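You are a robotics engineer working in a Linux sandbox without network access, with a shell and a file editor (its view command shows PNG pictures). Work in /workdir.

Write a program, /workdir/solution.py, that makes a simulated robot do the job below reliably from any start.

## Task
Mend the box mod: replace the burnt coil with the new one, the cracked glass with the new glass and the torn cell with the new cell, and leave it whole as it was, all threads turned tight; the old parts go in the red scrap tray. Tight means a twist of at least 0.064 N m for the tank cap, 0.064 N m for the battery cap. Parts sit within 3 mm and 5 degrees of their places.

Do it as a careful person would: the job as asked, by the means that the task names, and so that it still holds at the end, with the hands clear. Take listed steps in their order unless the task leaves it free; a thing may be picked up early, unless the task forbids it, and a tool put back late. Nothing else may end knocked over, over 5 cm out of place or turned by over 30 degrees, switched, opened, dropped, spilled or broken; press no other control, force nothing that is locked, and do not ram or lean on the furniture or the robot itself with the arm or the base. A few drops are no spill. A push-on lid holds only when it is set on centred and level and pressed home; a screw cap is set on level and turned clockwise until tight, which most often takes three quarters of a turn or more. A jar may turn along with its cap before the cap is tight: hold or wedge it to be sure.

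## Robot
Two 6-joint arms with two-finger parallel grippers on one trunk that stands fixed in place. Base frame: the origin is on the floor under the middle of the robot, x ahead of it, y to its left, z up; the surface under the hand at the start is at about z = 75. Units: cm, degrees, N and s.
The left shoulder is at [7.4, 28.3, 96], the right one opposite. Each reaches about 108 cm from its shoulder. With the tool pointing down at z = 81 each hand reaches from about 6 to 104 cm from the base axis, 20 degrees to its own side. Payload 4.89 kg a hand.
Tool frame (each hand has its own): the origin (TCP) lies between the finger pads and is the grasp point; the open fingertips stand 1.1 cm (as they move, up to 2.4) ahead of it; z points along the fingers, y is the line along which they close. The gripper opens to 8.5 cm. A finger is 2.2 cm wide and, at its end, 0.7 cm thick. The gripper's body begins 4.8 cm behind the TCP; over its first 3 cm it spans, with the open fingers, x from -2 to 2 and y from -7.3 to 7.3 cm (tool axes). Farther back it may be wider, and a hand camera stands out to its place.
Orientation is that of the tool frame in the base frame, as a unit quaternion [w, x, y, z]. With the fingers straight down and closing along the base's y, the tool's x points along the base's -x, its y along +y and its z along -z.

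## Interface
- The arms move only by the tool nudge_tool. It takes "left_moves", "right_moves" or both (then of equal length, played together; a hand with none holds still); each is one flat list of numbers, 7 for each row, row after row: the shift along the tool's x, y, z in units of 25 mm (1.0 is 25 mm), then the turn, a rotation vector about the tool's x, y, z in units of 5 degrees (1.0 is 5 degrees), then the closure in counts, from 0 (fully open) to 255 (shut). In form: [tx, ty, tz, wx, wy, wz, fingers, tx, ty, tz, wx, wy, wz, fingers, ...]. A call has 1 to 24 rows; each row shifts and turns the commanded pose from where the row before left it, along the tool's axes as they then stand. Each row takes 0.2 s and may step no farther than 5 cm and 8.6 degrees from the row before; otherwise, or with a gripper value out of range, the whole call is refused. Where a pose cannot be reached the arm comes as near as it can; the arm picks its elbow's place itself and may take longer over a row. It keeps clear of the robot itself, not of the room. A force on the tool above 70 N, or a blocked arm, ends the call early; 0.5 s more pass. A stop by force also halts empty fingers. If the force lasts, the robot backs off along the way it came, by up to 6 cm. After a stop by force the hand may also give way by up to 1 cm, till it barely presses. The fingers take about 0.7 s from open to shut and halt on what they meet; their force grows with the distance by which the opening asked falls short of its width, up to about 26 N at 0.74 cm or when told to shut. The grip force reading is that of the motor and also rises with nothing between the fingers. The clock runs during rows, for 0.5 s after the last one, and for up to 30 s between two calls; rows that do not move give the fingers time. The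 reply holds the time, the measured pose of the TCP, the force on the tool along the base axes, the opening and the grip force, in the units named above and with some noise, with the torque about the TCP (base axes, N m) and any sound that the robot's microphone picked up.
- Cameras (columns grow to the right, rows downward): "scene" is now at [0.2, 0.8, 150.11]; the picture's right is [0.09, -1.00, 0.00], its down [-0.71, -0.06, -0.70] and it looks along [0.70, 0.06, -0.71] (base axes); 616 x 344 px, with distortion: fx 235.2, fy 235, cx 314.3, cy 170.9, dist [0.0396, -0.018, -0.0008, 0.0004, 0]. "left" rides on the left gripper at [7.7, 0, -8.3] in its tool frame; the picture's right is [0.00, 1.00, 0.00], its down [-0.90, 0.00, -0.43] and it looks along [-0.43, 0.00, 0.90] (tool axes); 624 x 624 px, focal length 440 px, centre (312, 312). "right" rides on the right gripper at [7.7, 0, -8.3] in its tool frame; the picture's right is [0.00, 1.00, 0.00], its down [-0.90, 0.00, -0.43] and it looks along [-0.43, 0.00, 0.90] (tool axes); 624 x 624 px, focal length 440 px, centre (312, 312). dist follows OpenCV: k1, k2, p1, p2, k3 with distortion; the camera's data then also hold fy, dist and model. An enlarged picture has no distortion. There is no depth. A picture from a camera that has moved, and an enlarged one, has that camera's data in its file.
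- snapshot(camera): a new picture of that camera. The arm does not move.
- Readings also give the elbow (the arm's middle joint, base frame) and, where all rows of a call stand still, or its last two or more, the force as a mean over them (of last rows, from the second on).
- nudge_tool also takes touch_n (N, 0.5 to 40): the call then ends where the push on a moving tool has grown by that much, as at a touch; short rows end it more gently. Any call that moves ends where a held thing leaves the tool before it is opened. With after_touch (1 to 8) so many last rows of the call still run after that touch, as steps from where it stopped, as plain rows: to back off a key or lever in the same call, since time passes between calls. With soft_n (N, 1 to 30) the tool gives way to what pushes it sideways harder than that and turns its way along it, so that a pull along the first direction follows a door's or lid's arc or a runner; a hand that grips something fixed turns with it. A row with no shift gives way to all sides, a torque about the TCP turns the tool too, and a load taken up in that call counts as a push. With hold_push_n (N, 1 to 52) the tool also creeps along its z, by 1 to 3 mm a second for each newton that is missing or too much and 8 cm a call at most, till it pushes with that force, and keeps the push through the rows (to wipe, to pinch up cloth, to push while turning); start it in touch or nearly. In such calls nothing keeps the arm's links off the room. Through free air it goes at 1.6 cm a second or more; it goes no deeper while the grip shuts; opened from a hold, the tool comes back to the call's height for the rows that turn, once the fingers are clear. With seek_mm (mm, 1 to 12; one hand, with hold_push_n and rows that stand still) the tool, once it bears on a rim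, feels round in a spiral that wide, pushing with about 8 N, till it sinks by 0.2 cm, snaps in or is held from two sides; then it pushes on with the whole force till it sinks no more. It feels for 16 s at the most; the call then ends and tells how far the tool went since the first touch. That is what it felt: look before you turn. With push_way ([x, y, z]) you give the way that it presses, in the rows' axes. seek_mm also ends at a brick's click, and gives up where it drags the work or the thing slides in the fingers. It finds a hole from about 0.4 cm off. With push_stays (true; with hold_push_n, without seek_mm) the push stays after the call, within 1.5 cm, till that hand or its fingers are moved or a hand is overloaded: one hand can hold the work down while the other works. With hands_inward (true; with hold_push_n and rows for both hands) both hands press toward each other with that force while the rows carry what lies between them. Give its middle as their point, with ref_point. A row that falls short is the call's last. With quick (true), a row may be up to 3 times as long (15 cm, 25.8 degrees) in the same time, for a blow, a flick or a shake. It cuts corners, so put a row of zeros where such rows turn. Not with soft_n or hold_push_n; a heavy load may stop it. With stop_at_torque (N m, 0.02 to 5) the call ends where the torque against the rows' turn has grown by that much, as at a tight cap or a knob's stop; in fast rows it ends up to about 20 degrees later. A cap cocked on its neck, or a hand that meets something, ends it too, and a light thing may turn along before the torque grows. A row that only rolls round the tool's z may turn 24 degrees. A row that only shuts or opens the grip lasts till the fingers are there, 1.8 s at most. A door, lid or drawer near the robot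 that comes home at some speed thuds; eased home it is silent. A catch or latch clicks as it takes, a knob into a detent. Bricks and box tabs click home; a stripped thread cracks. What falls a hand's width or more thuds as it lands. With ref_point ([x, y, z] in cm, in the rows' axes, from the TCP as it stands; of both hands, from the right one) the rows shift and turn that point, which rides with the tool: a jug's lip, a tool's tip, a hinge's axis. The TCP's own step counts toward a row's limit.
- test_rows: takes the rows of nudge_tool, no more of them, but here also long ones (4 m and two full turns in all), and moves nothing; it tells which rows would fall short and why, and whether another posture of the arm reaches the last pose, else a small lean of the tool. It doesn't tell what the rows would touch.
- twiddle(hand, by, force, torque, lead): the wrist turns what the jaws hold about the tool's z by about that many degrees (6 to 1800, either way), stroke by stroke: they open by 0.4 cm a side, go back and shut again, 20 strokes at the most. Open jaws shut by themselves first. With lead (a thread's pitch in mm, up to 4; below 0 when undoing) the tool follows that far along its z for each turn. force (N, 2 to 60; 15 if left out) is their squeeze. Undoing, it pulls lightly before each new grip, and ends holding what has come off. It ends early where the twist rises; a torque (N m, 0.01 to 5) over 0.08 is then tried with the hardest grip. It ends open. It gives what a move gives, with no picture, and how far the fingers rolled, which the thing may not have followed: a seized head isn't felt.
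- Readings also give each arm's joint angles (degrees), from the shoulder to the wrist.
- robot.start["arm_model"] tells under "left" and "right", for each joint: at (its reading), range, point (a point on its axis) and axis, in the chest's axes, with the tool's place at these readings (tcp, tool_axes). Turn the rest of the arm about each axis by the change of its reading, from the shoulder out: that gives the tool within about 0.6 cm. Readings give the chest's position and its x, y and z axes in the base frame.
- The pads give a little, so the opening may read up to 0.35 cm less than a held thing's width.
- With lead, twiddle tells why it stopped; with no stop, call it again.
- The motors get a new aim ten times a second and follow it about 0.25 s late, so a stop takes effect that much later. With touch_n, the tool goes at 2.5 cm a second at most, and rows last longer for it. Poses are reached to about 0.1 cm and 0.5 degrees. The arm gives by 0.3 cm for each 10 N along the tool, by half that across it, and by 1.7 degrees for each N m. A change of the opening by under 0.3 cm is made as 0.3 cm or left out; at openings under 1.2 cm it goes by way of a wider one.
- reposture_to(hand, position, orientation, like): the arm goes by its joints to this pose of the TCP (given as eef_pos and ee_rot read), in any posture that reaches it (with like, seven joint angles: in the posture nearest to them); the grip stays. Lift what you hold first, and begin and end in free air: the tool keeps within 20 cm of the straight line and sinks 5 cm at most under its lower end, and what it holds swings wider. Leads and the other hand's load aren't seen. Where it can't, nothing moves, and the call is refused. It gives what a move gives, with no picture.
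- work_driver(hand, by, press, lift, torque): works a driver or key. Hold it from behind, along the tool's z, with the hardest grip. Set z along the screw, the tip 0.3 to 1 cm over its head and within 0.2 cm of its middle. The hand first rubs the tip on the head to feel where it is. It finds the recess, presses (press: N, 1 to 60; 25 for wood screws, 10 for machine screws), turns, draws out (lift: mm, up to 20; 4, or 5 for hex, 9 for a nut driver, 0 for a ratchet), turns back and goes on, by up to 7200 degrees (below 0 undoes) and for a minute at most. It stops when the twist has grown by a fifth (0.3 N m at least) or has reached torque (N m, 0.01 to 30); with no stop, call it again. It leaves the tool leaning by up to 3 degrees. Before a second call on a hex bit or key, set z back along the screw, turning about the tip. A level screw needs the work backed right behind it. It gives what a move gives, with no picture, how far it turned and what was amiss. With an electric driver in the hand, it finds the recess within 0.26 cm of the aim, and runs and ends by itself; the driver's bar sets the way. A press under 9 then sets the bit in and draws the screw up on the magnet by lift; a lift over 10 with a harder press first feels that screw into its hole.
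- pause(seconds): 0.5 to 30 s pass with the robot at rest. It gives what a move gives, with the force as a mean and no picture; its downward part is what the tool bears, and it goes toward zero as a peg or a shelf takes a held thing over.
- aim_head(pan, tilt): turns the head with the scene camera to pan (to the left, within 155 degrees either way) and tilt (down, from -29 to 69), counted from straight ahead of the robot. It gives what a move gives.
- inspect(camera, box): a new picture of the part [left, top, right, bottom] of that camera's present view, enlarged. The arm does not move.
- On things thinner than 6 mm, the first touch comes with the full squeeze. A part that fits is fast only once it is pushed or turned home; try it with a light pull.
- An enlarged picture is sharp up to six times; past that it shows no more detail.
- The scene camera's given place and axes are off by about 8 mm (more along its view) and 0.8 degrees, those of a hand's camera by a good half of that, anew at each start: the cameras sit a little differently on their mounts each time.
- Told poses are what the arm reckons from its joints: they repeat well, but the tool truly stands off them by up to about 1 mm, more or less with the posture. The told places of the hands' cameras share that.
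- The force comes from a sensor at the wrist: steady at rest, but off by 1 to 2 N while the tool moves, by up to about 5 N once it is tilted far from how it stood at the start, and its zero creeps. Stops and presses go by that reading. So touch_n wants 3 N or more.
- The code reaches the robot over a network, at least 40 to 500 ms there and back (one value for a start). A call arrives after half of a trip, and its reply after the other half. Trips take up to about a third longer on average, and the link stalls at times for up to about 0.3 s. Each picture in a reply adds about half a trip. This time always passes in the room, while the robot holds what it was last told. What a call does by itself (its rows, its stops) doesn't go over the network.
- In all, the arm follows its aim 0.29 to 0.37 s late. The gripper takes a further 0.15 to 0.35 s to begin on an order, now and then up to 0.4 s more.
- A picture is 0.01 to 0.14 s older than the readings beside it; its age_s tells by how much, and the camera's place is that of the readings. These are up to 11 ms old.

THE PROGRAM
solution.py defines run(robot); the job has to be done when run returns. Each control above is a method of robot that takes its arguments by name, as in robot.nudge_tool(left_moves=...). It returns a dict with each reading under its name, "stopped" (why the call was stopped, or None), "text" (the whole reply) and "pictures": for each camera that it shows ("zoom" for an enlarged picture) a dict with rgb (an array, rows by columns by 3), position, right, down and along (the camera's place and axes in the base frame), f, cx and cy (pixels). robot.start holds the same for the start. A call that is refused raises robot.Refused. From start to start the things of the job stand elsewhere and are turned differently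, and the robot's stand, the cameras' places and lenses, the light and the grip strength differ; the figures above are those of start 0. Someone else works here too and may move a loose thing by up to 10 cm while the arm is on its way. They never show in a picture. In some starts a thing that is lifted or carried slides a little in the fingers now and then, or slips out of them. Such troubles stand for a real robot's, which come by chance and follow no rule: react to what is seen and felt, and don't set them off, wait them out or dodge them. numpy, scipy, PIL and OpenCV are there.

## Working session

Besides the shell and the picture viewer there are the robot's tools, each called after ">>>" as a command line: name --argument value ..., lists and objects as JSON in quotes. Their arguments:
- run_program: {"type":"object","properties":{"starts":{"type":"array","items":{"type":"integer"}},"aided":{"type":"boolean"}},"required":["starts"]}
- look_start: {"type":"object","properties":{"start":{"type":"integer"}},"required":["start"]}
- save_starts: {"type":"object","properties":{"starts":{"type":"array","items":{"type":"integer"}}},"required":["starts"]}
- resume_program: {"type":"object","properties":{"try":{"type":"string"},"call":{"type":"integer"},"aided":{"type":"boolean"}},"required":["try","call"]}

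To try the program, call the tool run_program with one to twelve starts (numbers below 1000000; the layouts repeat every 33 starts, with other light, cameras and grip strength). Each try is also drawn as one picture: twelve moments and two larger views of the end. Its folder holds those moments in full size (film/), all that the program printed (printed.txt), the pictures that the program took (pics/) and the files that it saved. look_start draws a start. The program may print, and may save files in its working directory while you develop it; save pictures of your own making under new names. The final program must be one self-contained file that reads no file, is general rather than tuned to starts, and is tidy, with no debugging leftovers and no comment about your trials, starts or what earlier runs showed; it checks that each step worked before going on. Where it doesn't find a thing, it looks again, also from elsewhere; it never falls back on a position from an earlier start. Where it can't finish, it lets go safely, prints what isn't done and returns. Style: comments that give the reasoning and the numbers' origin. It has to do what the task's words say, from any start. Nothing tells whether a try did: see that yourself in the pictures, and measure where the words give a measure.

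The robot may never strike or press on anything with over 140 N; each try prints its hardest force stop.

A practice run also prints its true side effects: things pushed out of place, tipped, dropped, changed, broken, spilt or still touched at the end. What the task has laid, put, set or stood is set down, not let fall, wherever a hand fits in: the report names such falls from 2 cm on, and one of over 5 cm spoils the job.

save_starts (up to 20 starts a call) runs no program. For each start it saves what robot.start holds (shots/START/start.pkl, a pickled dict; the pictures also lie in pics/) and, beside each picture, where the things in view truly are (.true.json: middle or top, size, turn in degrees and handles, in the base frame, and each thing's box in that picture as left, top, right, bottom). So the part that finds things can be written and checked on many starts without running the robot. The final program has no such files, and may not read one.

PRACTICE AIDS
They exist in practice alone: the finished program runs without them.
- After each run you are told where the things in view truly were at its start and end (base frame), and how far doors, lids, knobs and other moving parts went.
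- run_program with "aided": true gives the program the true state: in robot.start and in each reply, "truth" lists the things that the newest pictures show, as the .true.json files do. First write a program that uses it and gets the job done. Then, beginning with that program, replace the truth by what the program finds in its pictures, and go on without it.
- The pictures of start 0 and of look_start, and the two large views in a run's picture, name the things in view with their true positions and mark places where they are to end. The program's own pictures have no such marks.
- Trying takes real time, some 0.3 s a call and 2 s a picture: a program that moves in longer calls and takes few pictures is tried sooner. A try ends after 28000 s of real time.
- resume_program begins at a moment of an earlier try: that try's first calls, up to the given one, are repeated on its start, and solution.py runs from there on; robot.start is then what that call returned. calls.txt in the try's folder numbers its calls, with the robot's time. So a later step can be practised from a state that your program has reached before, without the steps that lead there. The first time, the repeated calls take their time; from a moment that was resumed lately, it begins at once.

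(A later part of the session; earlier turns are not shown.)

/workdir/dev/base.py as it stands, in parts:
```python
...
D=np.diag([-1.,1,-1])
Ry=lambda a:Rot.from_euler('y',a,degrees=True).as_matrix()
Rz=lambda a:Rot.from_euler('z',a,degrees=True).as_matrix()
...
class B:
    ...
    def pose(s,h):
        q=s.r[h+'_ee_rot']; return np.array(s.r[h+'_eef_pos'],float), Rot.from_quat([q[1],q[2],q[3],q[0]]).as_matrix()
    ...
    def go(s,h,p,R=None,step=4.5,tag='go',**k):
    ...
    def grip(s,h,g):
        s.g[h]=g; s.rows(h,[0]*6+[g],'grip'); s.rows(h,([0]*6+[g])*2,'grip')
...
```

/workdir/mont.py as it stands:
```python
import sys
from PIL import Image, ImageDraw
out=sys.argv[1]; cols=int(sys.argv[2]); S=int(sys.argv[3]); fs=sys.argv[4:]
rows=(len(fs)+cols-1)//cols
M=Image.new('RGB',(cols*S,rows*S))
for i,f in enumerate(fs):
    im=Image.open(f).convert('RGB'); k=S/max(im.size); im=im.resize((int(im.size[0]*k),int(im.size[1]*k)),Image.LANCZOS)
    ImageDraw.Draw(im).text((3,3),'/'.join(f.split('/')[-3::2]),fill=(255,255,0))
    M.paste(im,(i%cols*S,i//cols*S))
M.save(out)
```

```bash
cd /workdir; ls runs/017_start0 runs/017_start0/pics | head -80; python3 mont.py /tmp/m.png 4 420 $(ls runs/017_start0/pics/*.png | grep -v /000_ | head -12)
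```

```text
runs/017_start0:
cal.pkl
calls.txt
film
film.png
pics
printed.txt
solution.py

runs/017_start0/pics:
000_left.json
000_left.png
000_right.json
000_right.png
000_scene.json
000_scene.png
003_left.json
003_left.png
004_zoom.json
004_zoom.png
005_zoom.json
005_zoom.png
009_zoom.json
009_zoom.png
017_left.json
017_left.png
020_left.json
020_left.png
024_left.json
024_left.png
028_left.json
028_left.png
031_left.json
031_left.png
037_left.json
037_left.png
040_left.json
040_left.png
044_left.json
044_left.png
048_left.json
048_left.png
051_left.json
051_left.png
054_right.json
054_right.png
055_zoom.json
055_zoom.png
056_zoom.json
056_zoom.png
059_zoom.json
059_zoom.png
067_right.json
067_right.png
071_right.json
071_right.png
074_right.json
074_right.png
078_right.json
078_right.png
082_right.json
082_right.png
087_right.json
087_right.png
090_right.json
090_right.png
094_right.json
094_right.png
098_right.json
098_right.png
101_right.json
101_right.png
```

View /tmp/m.png

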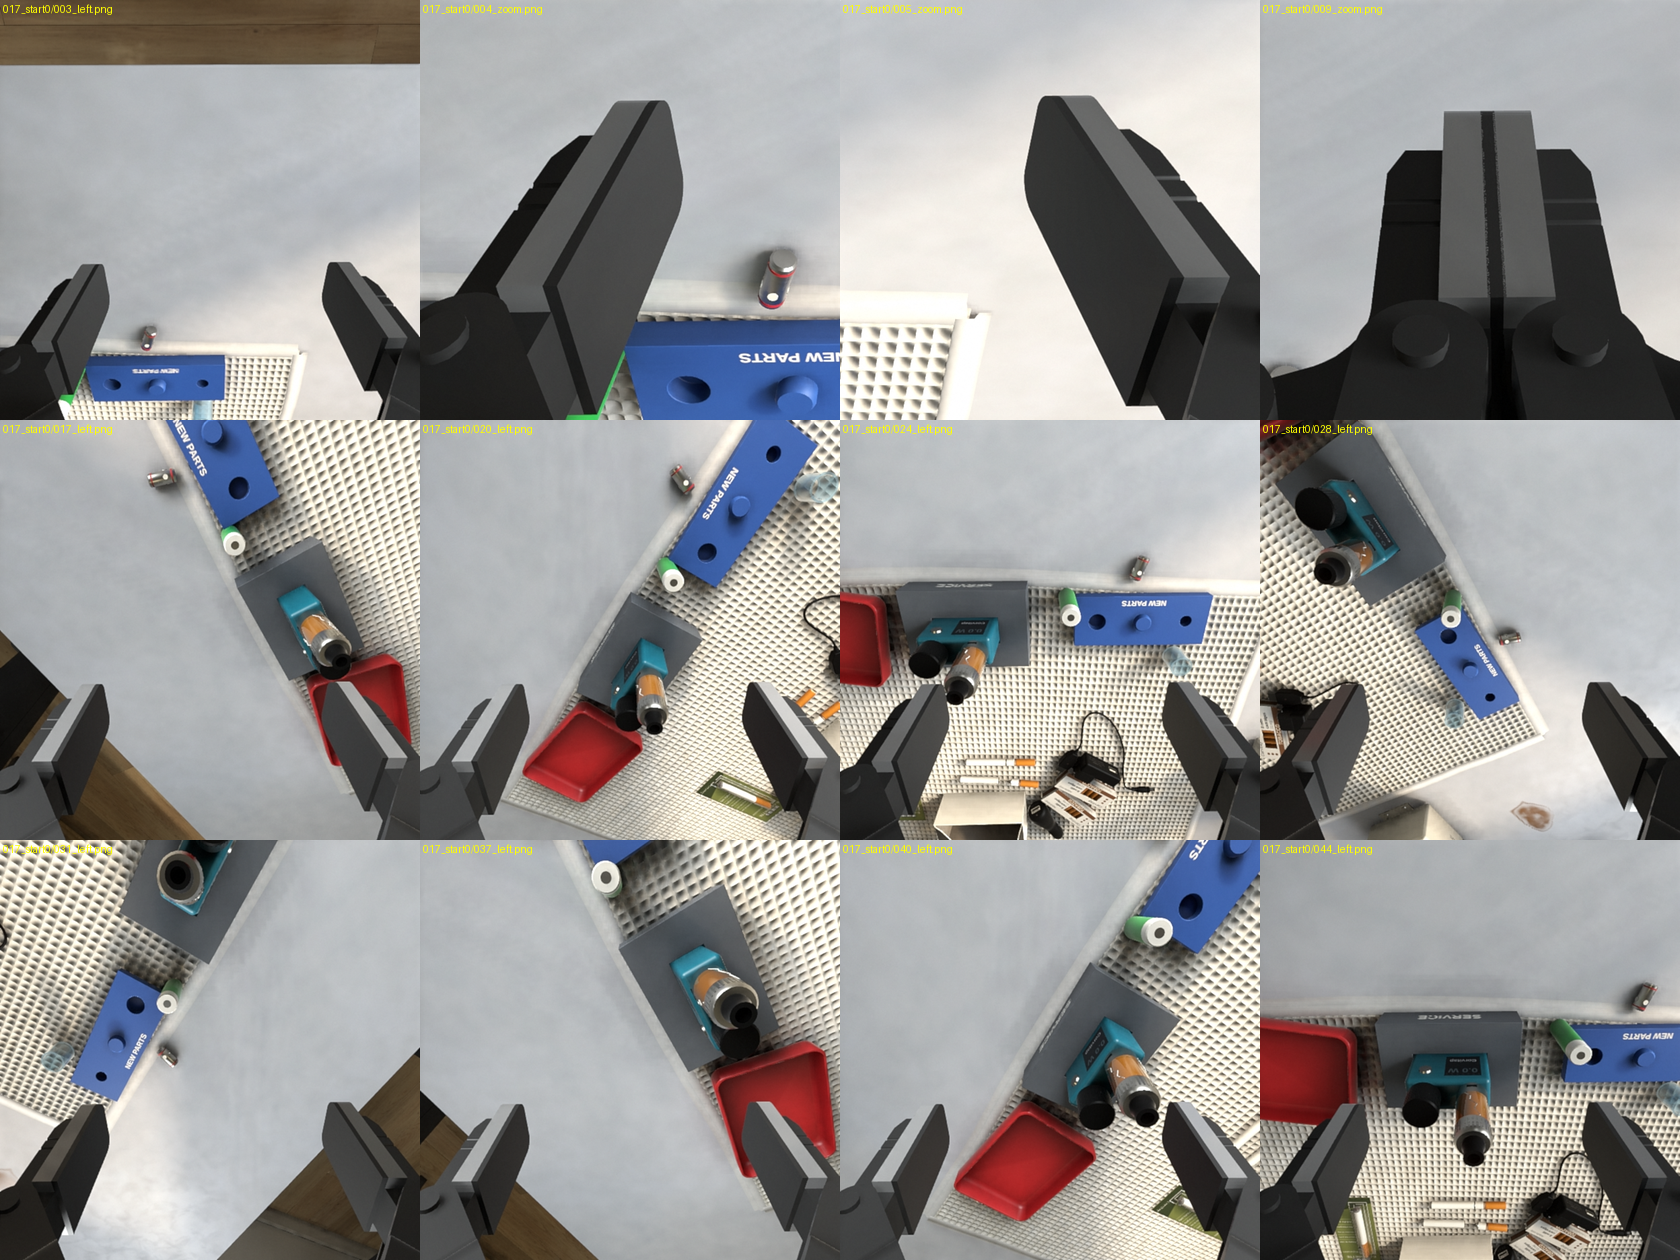

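```bash
cd /workdir; python3 - <<'E'
import pickle,os,numpy as np
from scipy.spatial.transform import Rotation as Rot
for s in sorted(int(x) for x in os.listdir('shots')):
    st=pickle.load(open(f'shots/{s}/start.pkl','rb'))
    o=str(s)
    for h in('left','right'):
        p=st['pictures'][h]; q=st[h+'_ee_rot']; R=Rot.from_quat([q[1],q[2],q[3],q[0]]).as_matrix()
        o+=f" | {p['rgb'].shape[:2]} f{p['f']:.0f} {p['cx']:.0f},{p['cy']:.0f} {'dist' in p} pos {np.round(R.T@(np.array(p['position'])-st[h+'_eef_pos']),2)} al {np.round(R.T@p['along'],3)} r {np.round(R.T@p['right'],2)}"
    print(o)
print(st['pictures']['left'].keys(), st['pictures']['scene'].keys())
c=pickle.load(open('runs/017_start0/cal.pkl','rb'))
for k in c[:4]: print(k['tag'],{a:b for a,b in k['pic'].items() if a!='rgb'},k['p'],k['q'],k['w'])
E
```

```text
0 | (624, 624) f440 312,312 False pos [ 7.68 -0.1  -8.32] al [-0.431 -0.001  0.902] r [-0.  1.  0.] | (624, 624) f440 312,312 False pos [ 7.63 -0.03 -8.31] al [-0.431 -0.001  0.902] r [-0.  1.  0.]
1 | (624, 624) f440 312,312 False pos [ 7.73  0.08 -8.3 ] al [-0.431 -0.001  0.902] r [0. 1. 0.] | (624, 624) f440 312,312 False pos [ 7.77 -0.01 -8.29] al [-0.431  0.001  0.902] r [ 0.  1. -0.]
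2 | (624, 624) f440 312,312 False pos [ 7.6   0.04 -8.3 ] al [-0.431 -0.002  0.902] r [0. 1. 0.] | (624, 624) f440 312,312 False pos [ 7.67  0.09 -8.34] al [-0.43  -0.001  0.903] r [0. 1. 0.]
3 | (624, 624) f440 312,312 False pos [ 7.67  0.05 -8.34] al [-0.431  0.001  0.902] r [ 0.  1. -0.] | (624, 624) f440 312,312 False pos [ 7.72  0.07 -8.31] al [-0.431  0.002  0.902] r [ 0.  1. -0.]
4 | (624, 624) f440 312,312 False pos [ 7.62  0.04 -8.33] al [-0.432  0.     0.902] r [-0.  1. -0.] | (624, 624) f440 312,312 False pos [ 7.67  0.1  -8.32] al [-0.432  0.001  0.902] r [ 0.  1. -0.]
5 | (624, 624) f440 312,312 False pos [ 7.69 -0.06 -8.24] al [-0.43  -0.001  0.903] r [-0.  1.  0.] | (624, 624) f440 312,312 False pos [ 7.65 -0.03 -8.32] al [-0.43  -0.001  0.903] r [-0.  1.  0.]
6 | (624, 624) f440 312,312 False pos [ 7.65  0.02 -8.32] al [-0.43  -0.001  0.903] r [-0.  1.  0.] | (624, 624) f440 312,312 False pos [ 7.64  0.07 -8.3 ] al [-0.431 -0.001  0.902] r [-0.  1.  0.]
7 | (624, 624) f440 312,312 False pos [ 7.78 -0.03 -8.28] al [-0.432 -0.001  0.902] r [-0.  1.  0.] | (624, 624) f440 312,312 False pos [ 7.69 -0.06 -8.28] al [-0.432 -0.002  0.902] r [-0.  1.  0.]
8 | (624, 624) f440 312,312 False pos [ 7.62  0.07 -8.3 ] al [-0.431 -0.     0.902] r [-0.  1.  0.] | (624, 624) f440 312,312 False pos [ 7.69  0.08 -8.32] al [-0.431  0.     0.902] r [ 0.  1. -0.]
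9 | (624, 624) f440 312,312 False pos [ 7.63  0.07 -8.32] al [-0.43   0.001  0.903] r [ 0.  1. -0.] | (624, 624) f440 312,312 False pos [ 7.74  0.07 -8.32] al [-0.43   0.001  0.903] r [ 0.  1. -0.]
10 | (624, 624) f440 312,312 False pos [ 7.7  -0.11 -8.3 ] al [-0.431  0.001  0.903] r [-0.  1. -0.] | (624, 624) f440 312,312 False pos [ 7.68 -0.09 -8.31] al [-0.43   0.001  0.903] r [-0.  1. -0.]
11 | (624, 624) f440 312,312 False pos [ 7.62 -0.08 -8.35] al [-0.43  -0.001  0.903] r [0. 1. 0.] | (624, 624) f440 312,312 False pos [ 7.61  0.   -8.33] al [-0.43   0.001  0.903] r [ 0.  1. -0.]
12 | (624, 624) f440 312,312 False pos [ 7.73 -0.09 -8.35] al [-0.43  -0.002  0.903] r [-0.  1.  0.] | (624, 624) f440 312,312 False pos [ 7.64 -0.06 -8.32] al [-0.43  -0.001  0.903] r [-0.  1.  0.]
13 | (624, 624) f440 312,312 False pos [ 7.6  -0.06 -8.31] al [-0.431  0.001  0.902] r [ 0.  1. -0.] | (624, 624) f440 312,312 False pos [ 7.64  0.04 -8.32] al [-0.431  0.001  0.902] r [ 0.  1. -0.]
14 | (624, 624) f440 312,312 False pos [ 7.58 -0.03 -8.3 ] al [-0.431  0.001  0.902] r [ 0.  1. -0.] | (624, 624) f440 312,312 False pos [ 7.62  0.03 -8.32] al [-0.431  0.     0.902] r [0. 1. 0.]
15 | (624, 624) f440 312,312 False pos [ 7.66  0.05 -8.3 ] al [-0.43   0.     0.903] r [ 0.  1. -0.] | (624, 624) f440 312,312 False pos [ 7.69  0.07 -8.31] al [-0.429  0.     0.903] r [-0.  1.  0.]
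16 | (624, 624) f440 312,312 False pos [ 7.67 -0.05 -8.32] al [-0.429  0.001  0.903] r [-0.  1. -0.] | (624, 624) f440 312,312 False pos [ 7.6  -0.01 -8.33] al [-0.429  0.001  0.903] r [ 0.  1. -0.]
17 | (624, 624) f440 312,312 False pos [ 7.59 -0.03 -8.3 ] al [-0.431  0.001  0.902] r [ 0.  1. -0.] | (624, 624) f440 312,312 False pos [ 7.67  0.04 -8.31] al [-0.431  0.     0.902] r [ 0.  1. -0.]
18 | (624, 624) f440 312,312 False pos [ 7.79 -0.04 -8.33] al [-0.429  0.001  0.903] r [ 0.  1. -0.] | (624, 624) f440 312,312 False pos [ 7.73 -0.07 -8.31] al [-0.43   0.001  0.903] r [ 0.  1. -0.]
19 | (624, 624) f440 312,312 False pos [ 7.66  0.09 -8.31] al [-0.431 -0.001  0.903] r [-0.  1.  0.] | (624, 624) f440 312,312 False pos [ 7.74  0.1  -8.32] al [-0.432 -0.001  0.902] r [0. 1. 0.]
33 | (624, 624) f440 312,312 False pos [ 7.71  0.1  -8.32] al [-0.43   0.     0.903] r [-0.  1. -0.] | (624, 624) f440 312,312 False pos [ 7.75  0.04 -8.23] al [-0.431  0.001  0.902] r [-0.  1. -0.]
34 | (624, 624) f440 312,312 False pos [ 7.61  0.04 -8.23] al [-0.43  -0.001  0.903] r [-0.  1.  0.] | (624, 624) f440 312,312 False pos [ 7.7   0.04 -8.31] al [-0.43   0.     0.903] r [-0.  1. -0.]
35 | (624, 624) f440 312,312 False pos [ 7.68  0.1  -8.3 ] al [-0.43   0.     0.903] r [0. 1. 0.] | (624, 624) f440 312,312 False pos [ 7.75  0.07 -8.34] al [-0.43   0.     0.903] r [ 0.  1. -0.]
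36 | (624, 624) f440 312,312 False pos [ 7.77 -0.08 -8.31] al [-0.43   0.     0.903] r [0. 1. 0.] | (624, 624) f440 312,312 False pos [ 7.64 -0.07 -8.33] al [-0.43  -0.     0.903] r [0. 1. 0.]
37 | (624, 624) f440 312,312 False pos [ 7.77  0.   -8.3 ] al [-0.43   0.001  0.903] r [0. 1. 0.] | (624, 624) f440 312,312 False pos [ 7.74 -0.09 -8.35] al [-0.43   0.     0.903] r [0. 1. 0.]
38 | (624, 624) f440 312,312 False pos [ 7.6   0.   -8.31] al [-0.429 -0.     0.903] r [0. 1. 0.] | (624, 624) f440 312,312 False pos [ 7.68  0.07 -8.35] al [-0.43   0.001  0.903] r [ 0.  1. -0.]
49 | (624, 624) f440 312,312 False pos [ 7.71 -0.05 -8.32] al [-0.43  -0.001  0.903] r [-0.  1.  0.] | (624, 624) f440 312,312 False pos [ 7.64 -0.03 -8.31] al [-0.43  -0.     0.903] r [-0.  1. -0.]
66 | (624, 624) f440 312,312 False pos [ 7.59  0.07 -8.32] al [-0.43  -0.002  0.903] r [-0.  1.  0.] | (624, 624) f440 312,312 False pos [ 7.72  0.06 -8.3 ] al [-0.43  -0.     0.903] r [0. 1. 0.]
67 | (624, 624) f440 312,312 False pos [ 7.72 -0.05 -8.31] al [-0.43   0.     0.903] r [-0.  1. -0.] | (624, 624) f440 312,312 False pos [ 7.68 -0.06 -8.35] al [-0.43   0.001  0.903] r [ 0.  1. -0.]
dict_keys(['position', 'right', 'down', 'along', 'f', 'cx', 'cy', 'age_s', 'rgb']) dict_keys(['position', 'right', 'down', 'along', 'f', 'cx', 'cy', 'fy', 'dist', 'model', 'age_s', 'rgb'])
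open {'position': array([43.17, 27.93, 98.32]), 'right': array([ 1.4e-03,  1.0e+00, -3.0e-04]), 'down': array([ 0.9021, -0.0011,  0.4315]), 'along': array([ 4.315e-01, -9.000e-04, -9.021e-01]), 'f': 440.3, 'cx': 312.0, 'cy': 312.0, 'age_s': 0.043} [50.81, 28.01, 90.01] [0.0, 0.0, 1.0, 0.0] 8.51
openL {'position': array([43.17, 27.93, 98.32]), 'right': array([ 1.4e-03,  1.0e+00, -3.0e-04]), 'down': array([ 0.9021, -0.0011,  0.4315]), 'along': array([ 4.315e-01, -8.000e-04, -9.021e-01]), 'f': 1056.7, 'cx': 748.8, 'cy': -43.2, 'age_s': 0.025} [50.81, 28.01, 90.01] [0.0, 0.0, 1.0, 0.0] 8.51
openR {'position': array([43.17, 27.93, 98.32]), 'right': array([ 1.4e-03,  1.0e+00, -3.0e-04]), 'down': array([ 0.9022, -0.0011,  0.4314]), 'along': array([ 4.314e-01, -8.000e-04, -9.022e-01]), 'f': 1056.7, 'cx': -124.8, 'cy': -43.2, 'age_s': 0.03} [50.81, 28.01, 90.01] [0.0, 0.0, 1.0, 0.0] 8.51
shut {'position': array([43.17, 27.93, 98.32]), 'right': array([ 1.3e-03,  1.0e+00, -3.0e-04]), 'down': array([ 0.9022, -0.001 ,  0.4314]), 'along': array([ 4.314e-01, -8.000e-04, -9.022e-01]), 'f': 1373.7, 'cx': 312.0, 'cy': 6.2, 'age_s': 0.051} [50.82, 28.01, 90.01] [0.0, 0.0, 1.0, 0.0] 0.0
```

View /workdir/runs/017_start0/pics/004_zoom.png

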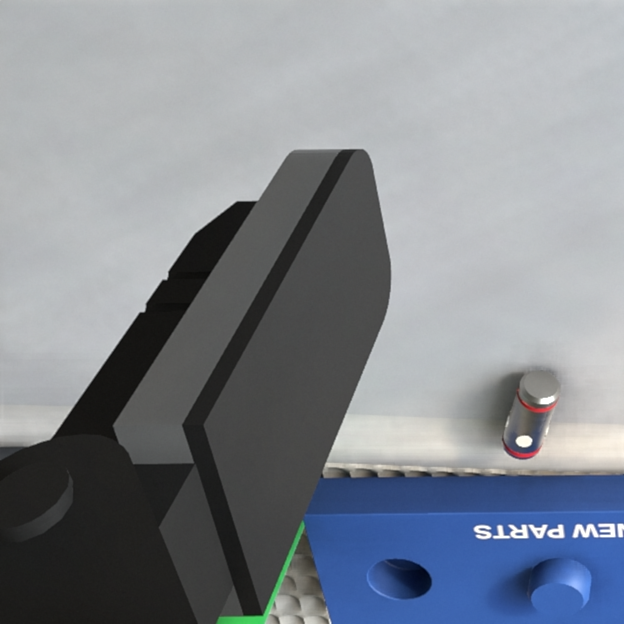

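View /workdir/runs/017_start0/pics/009_zoom.png

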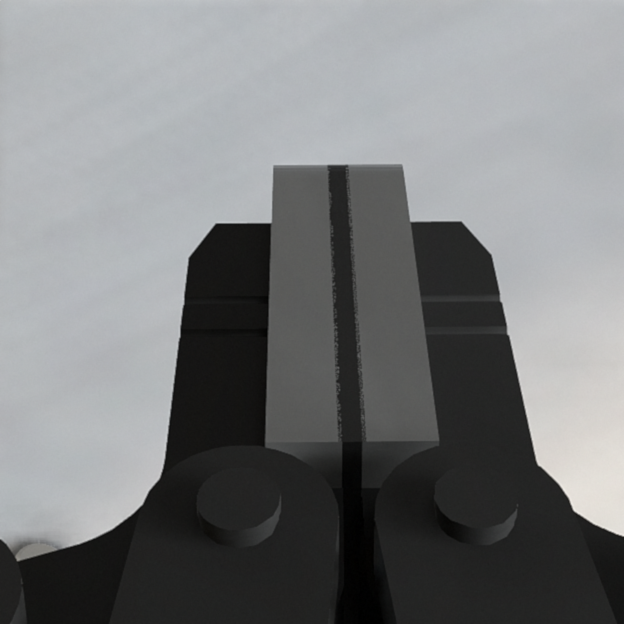

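```bash
cd /workdir; python3 - <<'E'
import pickle,os,numpy as np
from scipy.spatial.transform import Rotation as Rot
c=pickle.load(open('runs/017_start0/cal.pkl','rb'))
for k in c:
    if k['tag'] in('roll','open'):
        p=k['pic']; q=k['q']; R=Rot.from_quat([q[1],q[2],q[3],q[0]]).as_matrix()
        d=p['position']-k['p']
        Rc=np.array([p['right'],p['down'],p['along']]).T
        a=np.radians(25.5); M=np.array([[0,1,0],[-np.cos(a),0,-np.sin(a)],[-np.sin(a),0,np.cos(a)]]).T
        R2=Rc@M.T
        print(k['hand'],k['p'],np.round(R.T@d,2),np.round(R2.T@d,3),np.round(Rot.from_matrix(R.T@R2).as_rotvec(degrees=True),2),np.round(d-R2@[7.68,0,-8.31],2))
E
```

```text
left [50.81, 28.01, 90.01] [ 7.64 -0.08 -8.31] [ 7.631 -0.093 -8.318] [ 0.02 -0.06  0.08] [ 0.05 -0.09  0.01]
left [68.77, 11.76, 98.98] [ 7.6   0.06 -8.32] [ 7.604  0.061 -8.314] [0.   0.03 0.01] [ 0.02 -0.09  0.01]
left [68.77, 11.65, 98.97] [ 7.57 -0.02 -8.33] [ 7.58  -0.033 -8.321] [0.03 0.05 0.07] [ 0.02 -0.1   0.01]
left [68.81, 11.69, 98.96] [ 7.66 -0.06 -8.34] [ 7.66  -0.073 -8.339] [0.07 0.   0.04] [ 0.02 -0.07  0.03]
left [68.87, 11.71, 98.97] [ 7.78 -0.05 -8.29] [ 7.774 -0.07  -8.294] [ 0.05 -0.01  0.09] [ 0.01 -0.12 -0.02]
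left [68.75, 11.67, 98.96] [ 7.78  0.01 -8.34] [ 7.789e+00  7.000e-03 -8.332e+00] [-0.01  0.06  0.03] [ 0.05 -0.1   0.02]
left [68.84, 4.71, 95.08] [ 7.6   0.03 -8.31] [ 7.604  0.033 -8.312] [-0.04 -0.01  0.04] [-0.01 -0.08  0.  ]
left [68.74, 4.72, 95.01] [ 7.57 -0.04 -8.31] [ 7.571 -0.043 -8.312] [-0.05  0.02  0.09] [ 0.02 -0.12  0.  ]
left [68.81, 4.7, 95.0] [ 7.67 -0.11 -8.35] [ 7.676 -0.106 -8.344] [-0.01  0.02 -0.02] [ 0.   -0.11  0.03]
left [68.81, 4.71, 95.02] [ 7.76 -0.07 -8.29] [ 7.761 -0.081 -8.296] [ 0.04 -0.03  0.02] [ 0.03 -0.11 -0.02]
left [68.82, 4.71, 95.02] [ 7.78  0.01 -8.32] [ 7.789e+00  7.000e-03 -8.309e+00] [ 0.08  0.06 -0.04] [ 0.05 -0.1  -0.  ]
right [50.85, -27.97, 90.0] [ 7.62 -0.01 -8.32] [ 7.616 -0.023 -8.323] [ 0.03 -0.02  0.06] [ 0.06 -0.02  0.01]
right [68.86, -2.33, 98.97] [ 7.68  0.06 -8.34] [ 7.686  0.06  -8.327] [-0.07  0.07  0.07] [ 0.06 -0.02  0.02]
right [68.74, -2.33, 98.93] [ 7.63  0.01 -8.35] [ 7.638  0.012 -8.338] [-0.06  0.06  0.07] [ 0.03 -0.03  0.03]
right [68.82, -2.26, 99.0] [ 7.6  -0.02 -8.33] [ 7.591 -0.029 -8.34 ] [-0.03 -0.08  0.12] [ 0.09 -0.03  0.03]
right [68.81, -2.25, 98.97] [ 7.7  -0.09 -8.35] [ 7.687 -0.107 -8.357] [ 0.07 -0.07  0.03] [ 0.09 -0.06  0.05]
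right [68.8, -2.36, 99.0] [ 7.74 -0.08 -8.31] [ 7.743 -0.083 -8.304] [ 0.02  0.05 -0.01] [ 0.1  -0.01 -0.01]
right [68.85, 4.64, 94.99] [ 7.7   0.06 -8.34] [ 7.697  0.051 -8.337] [-0.06  0.    0.09] [ 0.05 -0.01  0.03]
right [68.77, 4.75, 95.01] [ 7.63  0.01 -8.31] [ 7.624  0.025 -8.321] [-0.11 -0.05  0.02] [ 0.05 -0.04  0.01]
right [68.79, 4.72, 95.03] [ 7.62 -0.02 -8.33] [ 7.624 -0.03  -8.326] [0.06 0.03 0.01] [ 0.06 -0.03  0.02]
right [68.8, 4.72, 95.04] [ 7.67 -0.06 -8.3 ] [ 7.671 -0.074 -8.299] [0.01 0.01 0.09] [ 0.07 -0.03 -0.01]
right [68.8, 4.73, 94.97] [ 7.77 -0.03 -8.29] [ 7.766 -0.052 -8.294] [ 0.05 -0.01  0.1 ] [ 0.09 -0.05 -0.02]
```

```bash
mkdir -p /workdir/src; cd /workdir
cat > dev/fing.py <<'E'
import pickle,numpy as np,cv2,sys,os
from scipy.spatial.transform import Rotation as Rot
from scipy.optimize import least_squares
a=np.radians(25.5); M=np.array([[0,1,0],[-np.cos(a),0,-np.sin(a)],[-np.sin(a),0,np.cos(a)]]); C0=np.array([7.68,0,-8.31])
def cam(x): return Rot.from_rotvec(x[3:6]).as_matrix()@M, C0+x[:3]
def proj(P,x,pic):
    R,c=cam(x); q=(P-c)@R.T; return np.stack([pic['cx']+pic['f']*q[...,0]/q[...,2],pic['cy']+pic['f']*q[...,1]/q[...,2]],-1)
def line(A,B,n,k=6):
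    t=np.linspace(0,1,n*k).reshape(n,k,1); return np.array(A)*(1-t)+np.array(B)*t
def model(sh,c,shut=False):
    w,t,s,a,zt,r,z0,ws,zs=sh; out=[]
    if shut: w,z0,zt=ws,z0+zs-zt,zs
    for g in(-1,1):
        d=np.array([a-r-c[0],zt-r-c[2]]); L=np.linalg.norm(d); ang=np.arctan2(d[1],d[0])-np.arccos(-r/L); e=np.array([a-r,zt-r])+r*np.array([np.cos(ang),np.sin(ang)])
        out+=[line([a,g*(w+t),z0+.2],[a,g*(w+t),zt-r],8), line([e[0],g*(w+.15),e[1]],[e[0],g*(w+t-.1),e[1]],2)]
        if not shut:
            out+=[line([-a,g*w,z0+.3],[-a,g*w,zt-r-.1],8),line([-a+r+.1,g*w,zt],[a-r-.1,g*w,zt],4),line([a,g*(w+s),z0+.2],[a,g*(w+s),zt-r],6)]
    return np.concatenate(out)
def meas(img,uv,rng):
    T=np.gradient(uv,axis=1); T/=np.linalg.norm(T,axis=-1,keepdims=True); N=np.stack([-T[...,1],T[...,0]],-1)
    o=np.arange(-rng-1,rng+1.01,.5); Q=(uv[:,:,None]+N[:,:,None]*o[:,None]-.5).astype(np.float32)
    n,k=uv.shape[:2]; S=cv2.remap(img,Q[...,0].reshape(n*k,-1),Q[...,1].reshape(n*k,-1),cv2.INTER_LINEAR,borderMode=cv2.BORDER_REPLICATE).reshape(n,k,len(o),-1).mean(1)
    G=np.linalg.norm(S[:,2:]-S[:,:-2],axis=-1); o=o[1:-1]
    j=np.argmax((np.sqrt(G)*np.exp(-.5*(o/rng)**2))[:,1:-1],1)+1; i=np.arange(n)
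    den=G[i,j-1]-2*G[i,j]+G[i,j+1]; d=np.clip(np.where(den<0,.5*(G[i,j-1]-G[i,j+1])/np.minimum(den,-1e-9),0),-1,1)
    ok=(uv.min((1,2))>3)&(uv.max((1,2))<621)
    return N.mean(1),uv.mean(1)+N.mean(1)*(o[j]+.5*d)[:,None],ok*(G[i,j]>1.5)
def prep(p): return cv2.GaussianBlur(p['rgb'].astype(np.float32),(0,0),.8)
def fit(pics,sh,x=None,rngs=(40,30,20,12,8,5,3,3)):
    x=np.zeros(6) if x is None else x; ims=[prep(p) for p,_ in pics]
    for rng in rngs:
        ms=[]
        for (p,shut),im in zip(pics,ims):
            P=model(sh,cam(x)[1],shut); ms.append(meas(im,proj(P,x,p),max(2,round(rng*p['f']/1056))))
        def res(x,sh=sh):
            return np.concatenate([((proj(model(sh,cam(x)[1],shut),x,p).mean(1)-m[1])*m[0]).sum(1)*m[2] for (p,shut),m in zip(pics,ms)])
        x=least_squares(lambda x:np.r_[res(x),x[:3]/.4*min(rng/10,.3),x[3:]/.012*rng/30],x,loss='soft_l1',f_scale=max(.2,rng/10)).x
    return x,res
SH=np.array([4.255,.75,.125,1.1,1.1,.4,-2.65,0,2.41])
if __name__=='__main__':
    c=pickle.load(open('runs/017_start0/cal.pkl','rb'))
    for h in('left','right'):
        pics=[(k['pic'],k['tag']=='shut') for k in c if k['hand']==h and k['tag'] in('openL','openR')]
        x,res=fit(pics,SH); print(np.round(x[:3],3),np.round(np.degrees(x[3:]),2),np.std(res(x)))
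        pics=[(k['pic'],k['tag']=='shut') for k in c if k['hand']==h and k['tag'] in('openL','openR','shut')]
        out=[]
        for p,shut in pics:
            im=np.ascontiguousarray(p['rgb'][...,::-1]).copy()
            for u in proj(model(SH,cam(x)[1],shut),x,p).reshape(-1,2): cv2.circle(im,(int(u[0]),int(u[1])),1,(0,0,255),-1)
            out.append(im)
        cv2.imwrite(f'/tmp/f_{h}.png',np.hstack(out))
E
python3 dev/fing.py
```

```text
[-0.329 -0.297  0.035] [-0.96 -0.39 -0.43] 1.016019581745093
[-0.386 -0.187  0.403] [-1.29 -0.13 -0.25] 0.938603710633801
```

View /tmp/f_left.png

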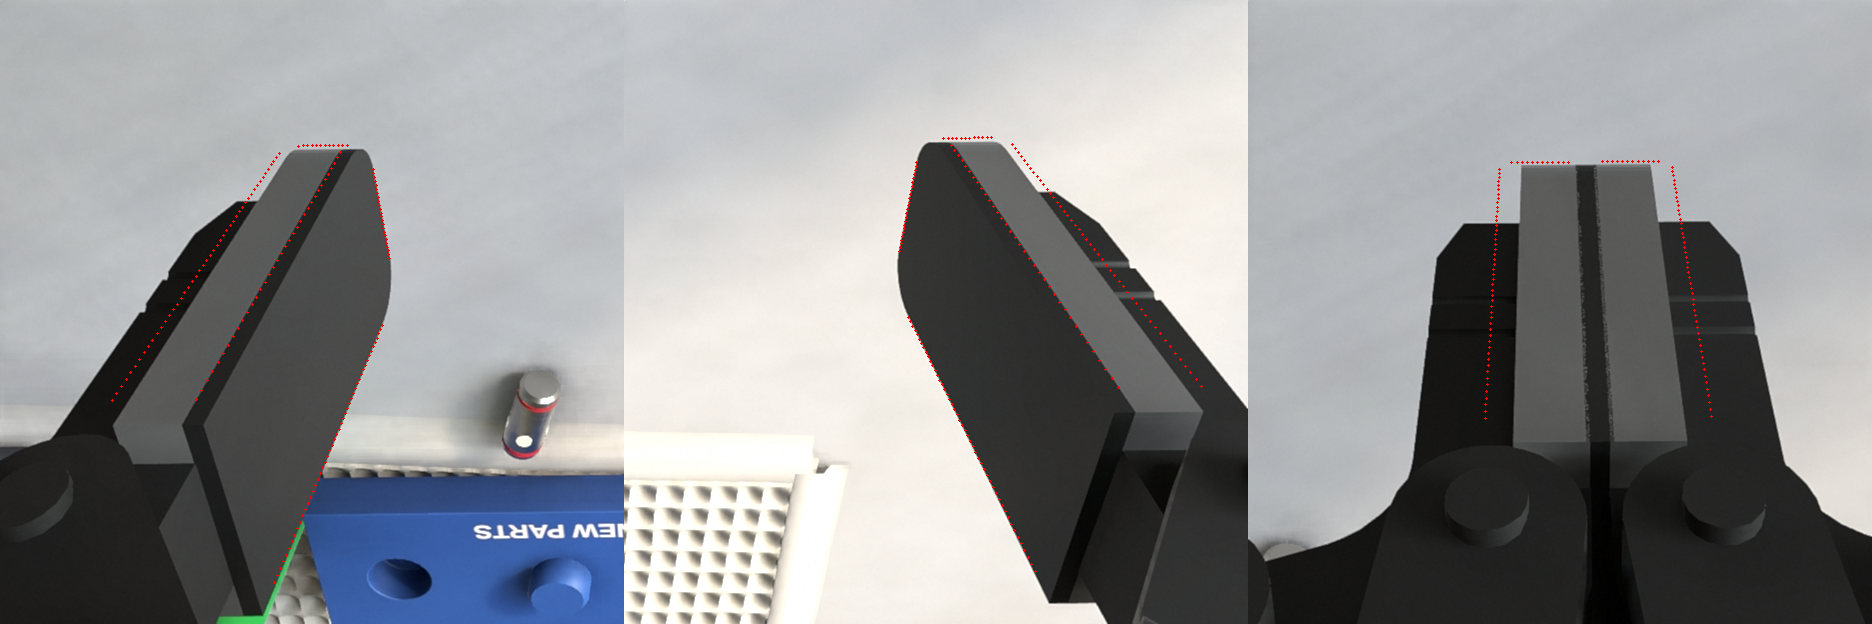

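```bash
cd /workdir; cat > dev/c1.py <<'E'
import pickle
def run(robot):
    b=B(robot); b.show=lambda *a:None; Z=np.array([0,0,1.])
    T=robot.start['truth']; T=T['things'] if isinstance(T,dict) else T
    tank=np.array([t['centre'] for t in T if t['name']=='tank cap'][0])
    out=[]
    def keep(tag,h,r):
        pic=r['pictures'].get('zoom') or r['pictures'][h]
        out.append(dict(tag=tag,hand=h,pic=pic,p=b.r[h+'_eef_pos'],q=b.r[h+'_ee_rot'],w=b.r[h+'_grip_width'],tank=tank))
    b.go('left',[tank[0]-20,28,88],Rz(90)@D); b.go('right',[tank[0]-20,-28,88],Rz(-90)@D)
    for h,s in(('left',1),('right',-1)):
        keep('openL',h,robot.inspect(camera=h,box=[0,340,260,600]))
        keep('openR',h,robot.inspect(camera=h,box=[364,340,624,600]))
        b.grip(h,255)
        keep('shut',h,robot.inspect(camera=h,box=[212,310,412,510]))
        b.grip(h,0)
        keep('openL2',h,robot.inspect(camera=h,box=[0,340,260,600]))
        keep('openR2',h,robot.inspect(camera=h,box=[364,340,624,600]))
        b.go(h,b.pose(h)[0]*[1,1,0]+Z*100,D)
        P=np.array([tank[0]-3,tank[1]+8,78])
        for a,t,d in((-120,0,19),(-60,0,17),(0,0,19),(60,0,17),(120,0,19),(60,-20,22),(0,-20,20),(-60,-20,22),(-60,15,19),(0,15,22)):
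            R=Rz(a)@D@Ry(t)
            b.go(h,P-R[:,2]*d+R[:,0]*3,R)
            b.r=robot.pause(seconds=0.5)
            keep('roll',h,robot.snapshot(camera=h))
        b.go(h,[55,40*s,105],D)
    pickle.dump(out,open('cal.pkl','wb'))
E
cat dev/base.py dev/c1.py > solution.py
```

```text
(no output)
```

>>> run_program --starts '[33,66,99,1]' --aided true

```text
start 33: the program ran to its end; ended at 121 s after 84 calls; force stops 0; side effects: none; picture: runs/018_start33/film.png
truly, at the start (base frame, cm): new glass middle [80.0, 26.9, 76.7], turned -86.0 degrees; new cell middle [72.1, 13.6, 78.5], turned 78.0 degrees; new coil middle [69.0, 21.4, 75.6], turned -19.0 degrees; tank cap middle [74.8, 4.7, 88.0], turned -90.0 degrees; battery cap middle [74.8, 0.9, 84.5], turned -90.0 degrees; cracked glass middle [74.8, 4.7, 85.9], turned -90.0 degrees; scrap tray top [76.2, -14.7, 75.7], turned -99.0 degrees; red scrap tray middle [76.2, -14.7, 76.5], turned -99.0 degrees; new parts holder middle [74.8, 22.0, 76.3], turned -90.0 degrees; box mod middle [74.8, 2.8, 80.5], turned -90.0 degrees
truly, at the end (base frame, cm): new glass middle [80.0, 26.9, 76.7], turned -86.0 degrees; new cell middle [72.1, 13.6, 78.5], turned 78.0 degrees; new coil middle [69.0, 21.4, 75.6], turned -19.0 degrees; tank cap middle [74.8, 4.7, 88.0], turned -90.0 degrees; battery cap middle [74.8, 0.9, 84.5], turned -90.0 degrees; cracked glass middle [74.8, 4.7, 85.9], turned -90.0 degrees; scrap tray top [76.2, -14.7, 75.7], turned -99.0 degrees; new parts holder middle [74.8, 22.0, 76.3], turned -90.0 degrees; puff tester's pump knob middle [87.1, -44.0, 78.2], slid to -0.0 (shut 0.0, open 7.8); battery test key middle [77.6, -63.4, 78.2], slid to -0.0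 (shut 0.0, open 0.2); red scrap tray middle [76.2, -14.7, 76.5], turned -99.0 degrees
truly, parts that move: puff tester's pump knob slides from 0 (shut) to 78 (open) mm: -0 at the start, -0 to -0 on the way, -0 at the end; adapter's folding pins turns from 0 (shut) to 90 (open) degrees: 0 at the start, 0 to 0 on the way, 0 at the end; battery test key slides from 0 (shut) to 2 (open) mm: -0 at the start, -0 to -0 on the way, -0 at the end

start 66: the program ran to its end; ended at 103 s after 84 calls; force stops 0; side effects: none; picture: runs/018_start66/film.png
truly, at the start (base frame, cm): new glass middle [80.0, 26.9, 76.7], turned -86.0 degrees; new cell middle [72.1, 13.6, 78.5], turned 78.0 degrees; new coil middle [69.0, 21.4, 75.6], turned -19.0 degrees; tank cap middle [74.8, 4.7, 88.0], turned -90.0 degrees; battery cap middle [74.8, 0.9, 84.5], turned -90.0 degrees; cracked glass middle [74.8, 4.7, 85.9], turned -90.0 degrees; scrap tray top [76.2, -14.7, 75.7], turned -99.0 degrees; red scrap tray middle [76.2, -14.7, 76.5], turned -99.0 degrees; box mod middle [74.8, 2.8, 80.5], turned -90.0 degrees; service cradle middle [74.8, 2.8, 77.0], turned -90.0 degrees
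truly, at the end (base frame, cm): new glass middle [80.0, 26.9, 76.7], turned -86.0 degrees; new cell middle [72.1, 13.6, 78.5], turned 78.0 degrees; new coil middle [69.0, 21.4, 75.6], turned -19.0 degrees; tank cap middle [74.8, 4.7, 88.0], turned -90.0 degrees; battery cap middle [74.8, 0.9, 84.5], turned -90.0 degrees; cracked glass middle [74.8, 4.7, 85.9], turned -90.0 degrees; scrap tray top [76.2, -14.7, 75.7], turned -99.0 degrees; new parts holder middle [74.8, 22.0, 76.3], turned -90.0 degrees; puff tester's pump knob middle [87.1, -44.0, 78.2], slid to -0.0 (shut 0.0, open 7.8); battery test key middle [77.6, -63.4, 78.2], slid to -0.0 (shut 0.0, open 0.2); red scrap tray middle [76.2, -14.7, 76.5], turned -99.0 degrees
truly, parts that move: puff tester's pump knob slides from 0 (shut) to 78 (open) mm: -0 at the start, -0 to -0 on the way, -0 at the end; adapter's folding pins turns from 0 (shut) to 90 (open) degrees: 0 at the start, 0 to 0 on the way, 0 at the end; battery test key slides from 0 (shut) to 2 (open) mm: -0 at the start, -0 to -0 on the way, -0 at the end

start 99: the program ran to its end; ended at 104 s after 84 calls; force stops 0; side effects: none; picture: runs/018_start99/film.png
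truly, at the start (base frame, cm): new glass middle [80.0, 26.9, 76.7], turned -86.0 degrees; new cell middle [72.1, 13.6, 78.5], turned 78.0 degrees; new coil middle [69.0, 21.4, 75.6], turned -19.0 degrees; tank cap middle [74.8, 4.7, 88.0], turned -90.0 degrees; battery cap middle [74.8, 0.9, 84.5], turned -90.0 degrees; cracked glass middle [74.8, 4.7, 85.9], turned -90.0 degrees; scrap tray top [76.2, -14.7, 75.7], turned -99.0 degrees; new parts holder middle [74.8, 22.0, 76.3], turned -90.0 degrees; red scrap tray middle [76.2, -14.7, 76.5], turned -99.0 degrees; box mod middle [74.8, 2.8, 80.5], turned -90.0 degrees; 12 V socket switch middle [96.4, 46.2, 80.7], turned to -12.0 degrees (shut -12.0, open 12.0); service cradle middle [74.8, 2.8, 77.0], turned -90.0 degrees
truly, at the end (base frame, cm): new glass middle [80.0, 26.9, 76.7], turned -86.0 degrees; new cell middle [72.1, 13.6, 78.5], turned 78.0 degrees; new coil middle [69.0, 21.4, 75.6], turned -19.0 degrees; tank cap middle [74.8, 4.7, 88.0], turned -90.0 degrees; battery cap middle [74.8, 0.9, 84.5], turned -90.0 degrees; cracked glass middle [74.8, 4.7, 85.9], turned -90.0 degrees; scrap tray top [76.2, -14.7, 75.7], turned -99.0 degrees; new parts holder middle [74.8, 22.0, 76.3], turned -90.0 degrees; puff tester's pump knob middle [87.1, -44.0, 78.2], slid to -0.0 (shut 0.0, open 7.8); battery test key middle [77.6, -63.4, 78.2], slid to -0.0 (shut 0.0, open 0.2); red scrap tray middle [76.2, -14.7, 76.5], turned -99.0 degrees
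truly, parts that move: 12 V socket switch turns from -12 (shut) to 12 (open) degrees: -12 at the start, -12 to -12 on the way, -12 at the end; puff tester's pump knob slides from 0 (shut) to 78 (open) mm: -0 at the start, -0 to -0 on the way, -0 at the end; adapter's folding pins turns from 0 (shut) to 90 (open) degrees: 0 at the start, 0 to 0 on the way, 0 at the end; battery test key slides from 0 (shut) to 2 (open) mm: -0 at the start, -0 to -0 on the way, -0 at the end

start 1: the program ran to its end; ended at 129 s after 84 calls; force stops 0; side effects: none; picture: runs/018_start1/film.png
truly, at the start (base frame, cm): new glass middle [77.0, 10.9, 76.6], turned -1.0 degrees; new cell middle [73.9, 30.2, 78.2], turned 28.0 degrees; new coil middle [85.7, 22.1, 75.9], turned -107.0 degrees; tank cap middle [79.8, 4.7, 88.0], turned -90.0 degrees; battery cap middle [79.8, 0.9, 84.5], turned -90.0 degrees; cracked glass middle [79.8, 4.7, 85.9], turned -90.0 degrees; scrap tray top [81.6, -15.4, 75.7], turned -90.0 degrees; new parts holder middle [79.8, 22.0, 76.3], turned -90.0 degrees; red scrap tray middle [81.6, -15.4, 76.5], turned -90.0 degrees; box mod middle [79.8, 2.8, 80.5], turned -90.0 degrees
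truly, at the end (base frame, cm): new glass middle [77.0, 10.9, 76.6], turned -1.0 degrees; new cell middle [73.9, 30.2, 78.2], turned 28.0 degrees; new coil middle [85.7, 22.1, 75.9], turned -107.0 degrees; tank cap middle [79.8, 4.7, 88.0], turned -90.0 degrees; battery cap middle [79.8, 0.9, 84.5], turned -90.0 degrees; cracked glass middle [79.8, 4.7, 85.9], turned -90.0 degrees; scrap tray top [81.6, -15.4, 75.7], turned -90.0 degrees; new parts holder middle [79.8, 22.0, 76.3], turned -90.0 degrees
truly, parts that move: puff tester's pump knob slides from 0 (shut) to 78 (open) mm: -0 at the start, -0 to -0 on the way, -0 at the end; adapter's folding pins turns from 0 (shut) to 90 (open) degrees: 0 at the start, 0 to 0 on the way, 0 at the end
```

```bash
cd /workdir; cat > dev/sfm.py <<'E'
import sys; sys.path.insert(0,'dev')
from fing import *
import glob
def tool(k):
    p=k['pic']; return np.array([p['right'],p['down'],p['along']]).T@M, np.array(k['p'])
def sfm(ks):
    sift=cv2.SIFT_create(3000,contrastThreshold=.03); F=[]
    for k in ks:
        g=cv2.cvtColor(k['pic']['rgb'],cv2.COLOR_RGB2GRAY); m=np.full(g.shape,255,np.uint8); m[370:,:190]=0; m[370:,440:]=0
        kp,d=sift.detectAndCompute(g,m); u=np.array([p.pt for p in kp])+.25; p=k['pic']
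        F.append((np.c_[(u[:,0]-p['cx'])/p['f'],(u[:,1]-p['cy'])/p['f'],np.ones(len(u))],d))
    pairs=[]
    for i in range(len(ks)):
        for j in range(i):
            mm=[a for a,b in cv2.BFMatcher().knnMatch(F[i][1],F[j][1],k=2) if a.distance<.7*b.distance]
            if len(mm)>5: pairs.append([i,j,F[i][0][[a.queryIdx for a in mm]],F[j][0][[a.trainIdx for a in mm]]])
    T=[tool(k) for k in ks]
    def res(x,z=False):
        R,c=cam(x); o=[];Z=[]
        for i,j,a,b in pairs:
            A=a@R@T[i][0].T; Bb=b@R@T[j][0].T; t=T[j][1]+T[j][0]@c-T[i][1]-T[i][0]@c
            n=np.cross(A,Bb); nn=np.linalg.norm(n,axis=1); o.append(n@t/nn)
            Z.append((T[i][1]+T[i][0]@c)[2]+A[:,2]*(np.cross(t,Bb)*n).sum(1)/nn**2)
        return np.concatenate(Z if z else o)
    x=np.zeros(6)
    for s in(.5,.1,.03): x=least_squares(res,x,loss='cauchy',f_scale=s).x
    r=res(x); Z=res(x,True)[abs(r)<.05]; hist,e=np.histogram(Z,np.arange(74,76.5,.05))
    return x,len(r),np.median(abs(r)),e[np.argmax(hist)]+.025
if __name__=='__main__':
    out=[]
    for f in sorted(glob.glob('runs/018*/cal.pkl')):
        c=pickle.load(open(f,'rb'))
        for h in('left','right'):
            x,n,m,z=sfm([k for k in c if k['hand']==h and k['tag']=='roll'])
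            print(f,h,np.round(x[:3],3),np.round(np.degrees(x[3:]),2),n,round(m,3),round(z,2)); out.append((f,h,x))
    pickle.dump(out,open('/tmp/sfm.pkl','wb'))
E
python3 dev/sfm.py
cat > dev/fing2.py <<'E'
import sys; sys.path.insert(0,'dev')
from fing import *
S=pickle.load(open('/tmp/sfm.pkl','rb')); sets=[]
for f,h,x in S:
    c=pickle.load(open(f,'rb'))
    sets.append([(k['pic'],k['tag']=='shut') for k in c if k['hand']==h and k['tag'] in('openL','openR','shut')])
sh=np.array([4.255,.62,.125,1.1,1.1,.5,-2.65,-.04,2.41]); xs=[None]*len(sets); free=[0,1,2,3,4,5,7]
for it in range(3):
    R=[fit(s,sh,x,(40,30,20,12,8,5,4) if it==0 else (6,4,3)) for s,x in zip(sets,xs)]
    def res(v):
        s=sh.copy(); s[free]=v[:len(free)]; X=v[len(free):].reshape(-1,6)
        return np.r_[np.concatenate([r[1](x,s) for r,x in zip(R,X)]),(s[0]-4.255)*100]
    v=least_squares(res,np.r_[sh[free],np.concatenate([r[0] for r in R])],loss='soft_l1',f_scale=.3).x
    sh[free]=v[:len(free)]; xs=list(v[len(free):].reshape(-1,6)); print(np.round(sh,3),np.median(abs(res(v))))
for x,(f,h,y),s in zip(xs,S,sets):
    x2,r=fit(s[:2],sh)
    print(np.round(x[:3],3),np.round(np.degrees(x[3:]),2),'-sfm',np.round((x-y)[:3],3),np.round(np.degrees((x-y)[3:]),2),'open-all',np.round((x2-x)[:3],3),np.round(np.degrees((x2-x)[3:]),2))
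E
python3 dev/fing2.py
```

```text
runs/018_start1/cal.pkl left [-10.927   0.175  27.946] [-25.7    7.55   9.55] 1642 0.291 75.62
runs/018_start1/cal.pkl right [-7.058 -0.381 13.915] [-5.76 -1.09  1.53] 1599 0.442 76.17
runs/018_start33/cal.pkl left [-10.69    0.059  27.445] [-19.3   10.57   6.18] 2108 0.277 75.72
runs/018_start33/cal.pkl right [-1.0705e+01 -1.6000e-02  2.7086e+01] [-7.56 -1.13 44.42] 1282 0.223 75.22
runs/018_start66/cal.pkl left [-10.583   0.097  27.646] [-5.62  2.29 -8.51] 1040 0.333 76.42
runs/018_start66/cal.pkl right [-1.0698e+01 -1.9000e-02  2.7369e+01] [-12.11   8.34  16.37] 1641 0.148 76.02
runs/018_start99/cal.pkl left [-10.688  -0.028  27.56 ] [-5.46  0.93 -0.96] 1917 0.315 74.12
runs/018_start99/cal.pkl right [-10.641  -0.043  26.769] [-18.01 -13.28  66.23] 1599 0.284 74.42
[ 4.255  0.623  0.126  1.118  1.113  0.596 -2.65  -0.06   2.41 ] 0.0
[ 4.255  0.623  0.124  1.119  1.106  0.604 -2.65  -0.062  2.41 ] 0.0
[ 4.255  0.619  0.121  1.122  1.107  0.616 -2.65  -0.058  2.41 ] 0.0
[-1.111  1.259 -1.12 ] [-6.39  5.79 -2.13] -sfm [  9.816   1.085 -29.066] [ 19.31  -1.76 -11.69] open-all [-0.112  0.005  0.125] [-1.17  0.64  0.97]
[ 0.182 -0.171 -0.522] [0.1  0.08 0.16] -sfm [  7.24    0.21  -14.436] [ 5.87  1.17 -1.36] open-all [0.009 0.008 0.01 ] [ 0.07  0.03 -0.02]
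[-0.256  0.018  0.18 ] [ 0.38 -0.15 -0.03] -sfm [ 10.434  -0.04  -27.265] [ 19.68 -10.72  -6.2 ] open-all [ 0.002 -0.003  0.004] [ 0.02 -0.01  0.01]
[0.697 0.076 1.649] [ 7.41 -0.92 -4.92] -sfm [ 11.401   0.092 -25.437] [ 14.96   0.21 -49.34] open-all [-1.204  0.724 -1.509] [-9.55  4.26  0.37]
[ 0.016 -0.088 -0.188] [-0.01  0.02 -0.11] -sfm [ 10.599  -0.185 -27.834] [ 5.6  -2.27  8.4 ] open-all [-0.001  0.003 -0.001] [-0.01  0.02 -0.  ]
[-0.166 -0.077  0.266] [ 0.32  0.02 -0.44] -sfm [ 10.532  -0.058 -27.103] [ 12.43  -8.32 -16.81] open-all [0.002 0.002 0.001] [ 0.02  0.01 -0.  ]
[-0.219  1.867  0.059] [-0.51  9.4  -2.28] -sfm [ 10.469   1.896 -27.501] [ 4.95  8.47 -1.32] open-all [0.12  0.018 0.162] [ 1.    0.11 -0.12]
[0.914 1.812 2.085] [ 9.81  7.71 -5.56] -sfm [ 11.555   1.856 -24.685] [ 27.81  20.99 -71.79] open-all [-1.    -2.227 -1.911] [-9.69 -7.96  5.39]
```

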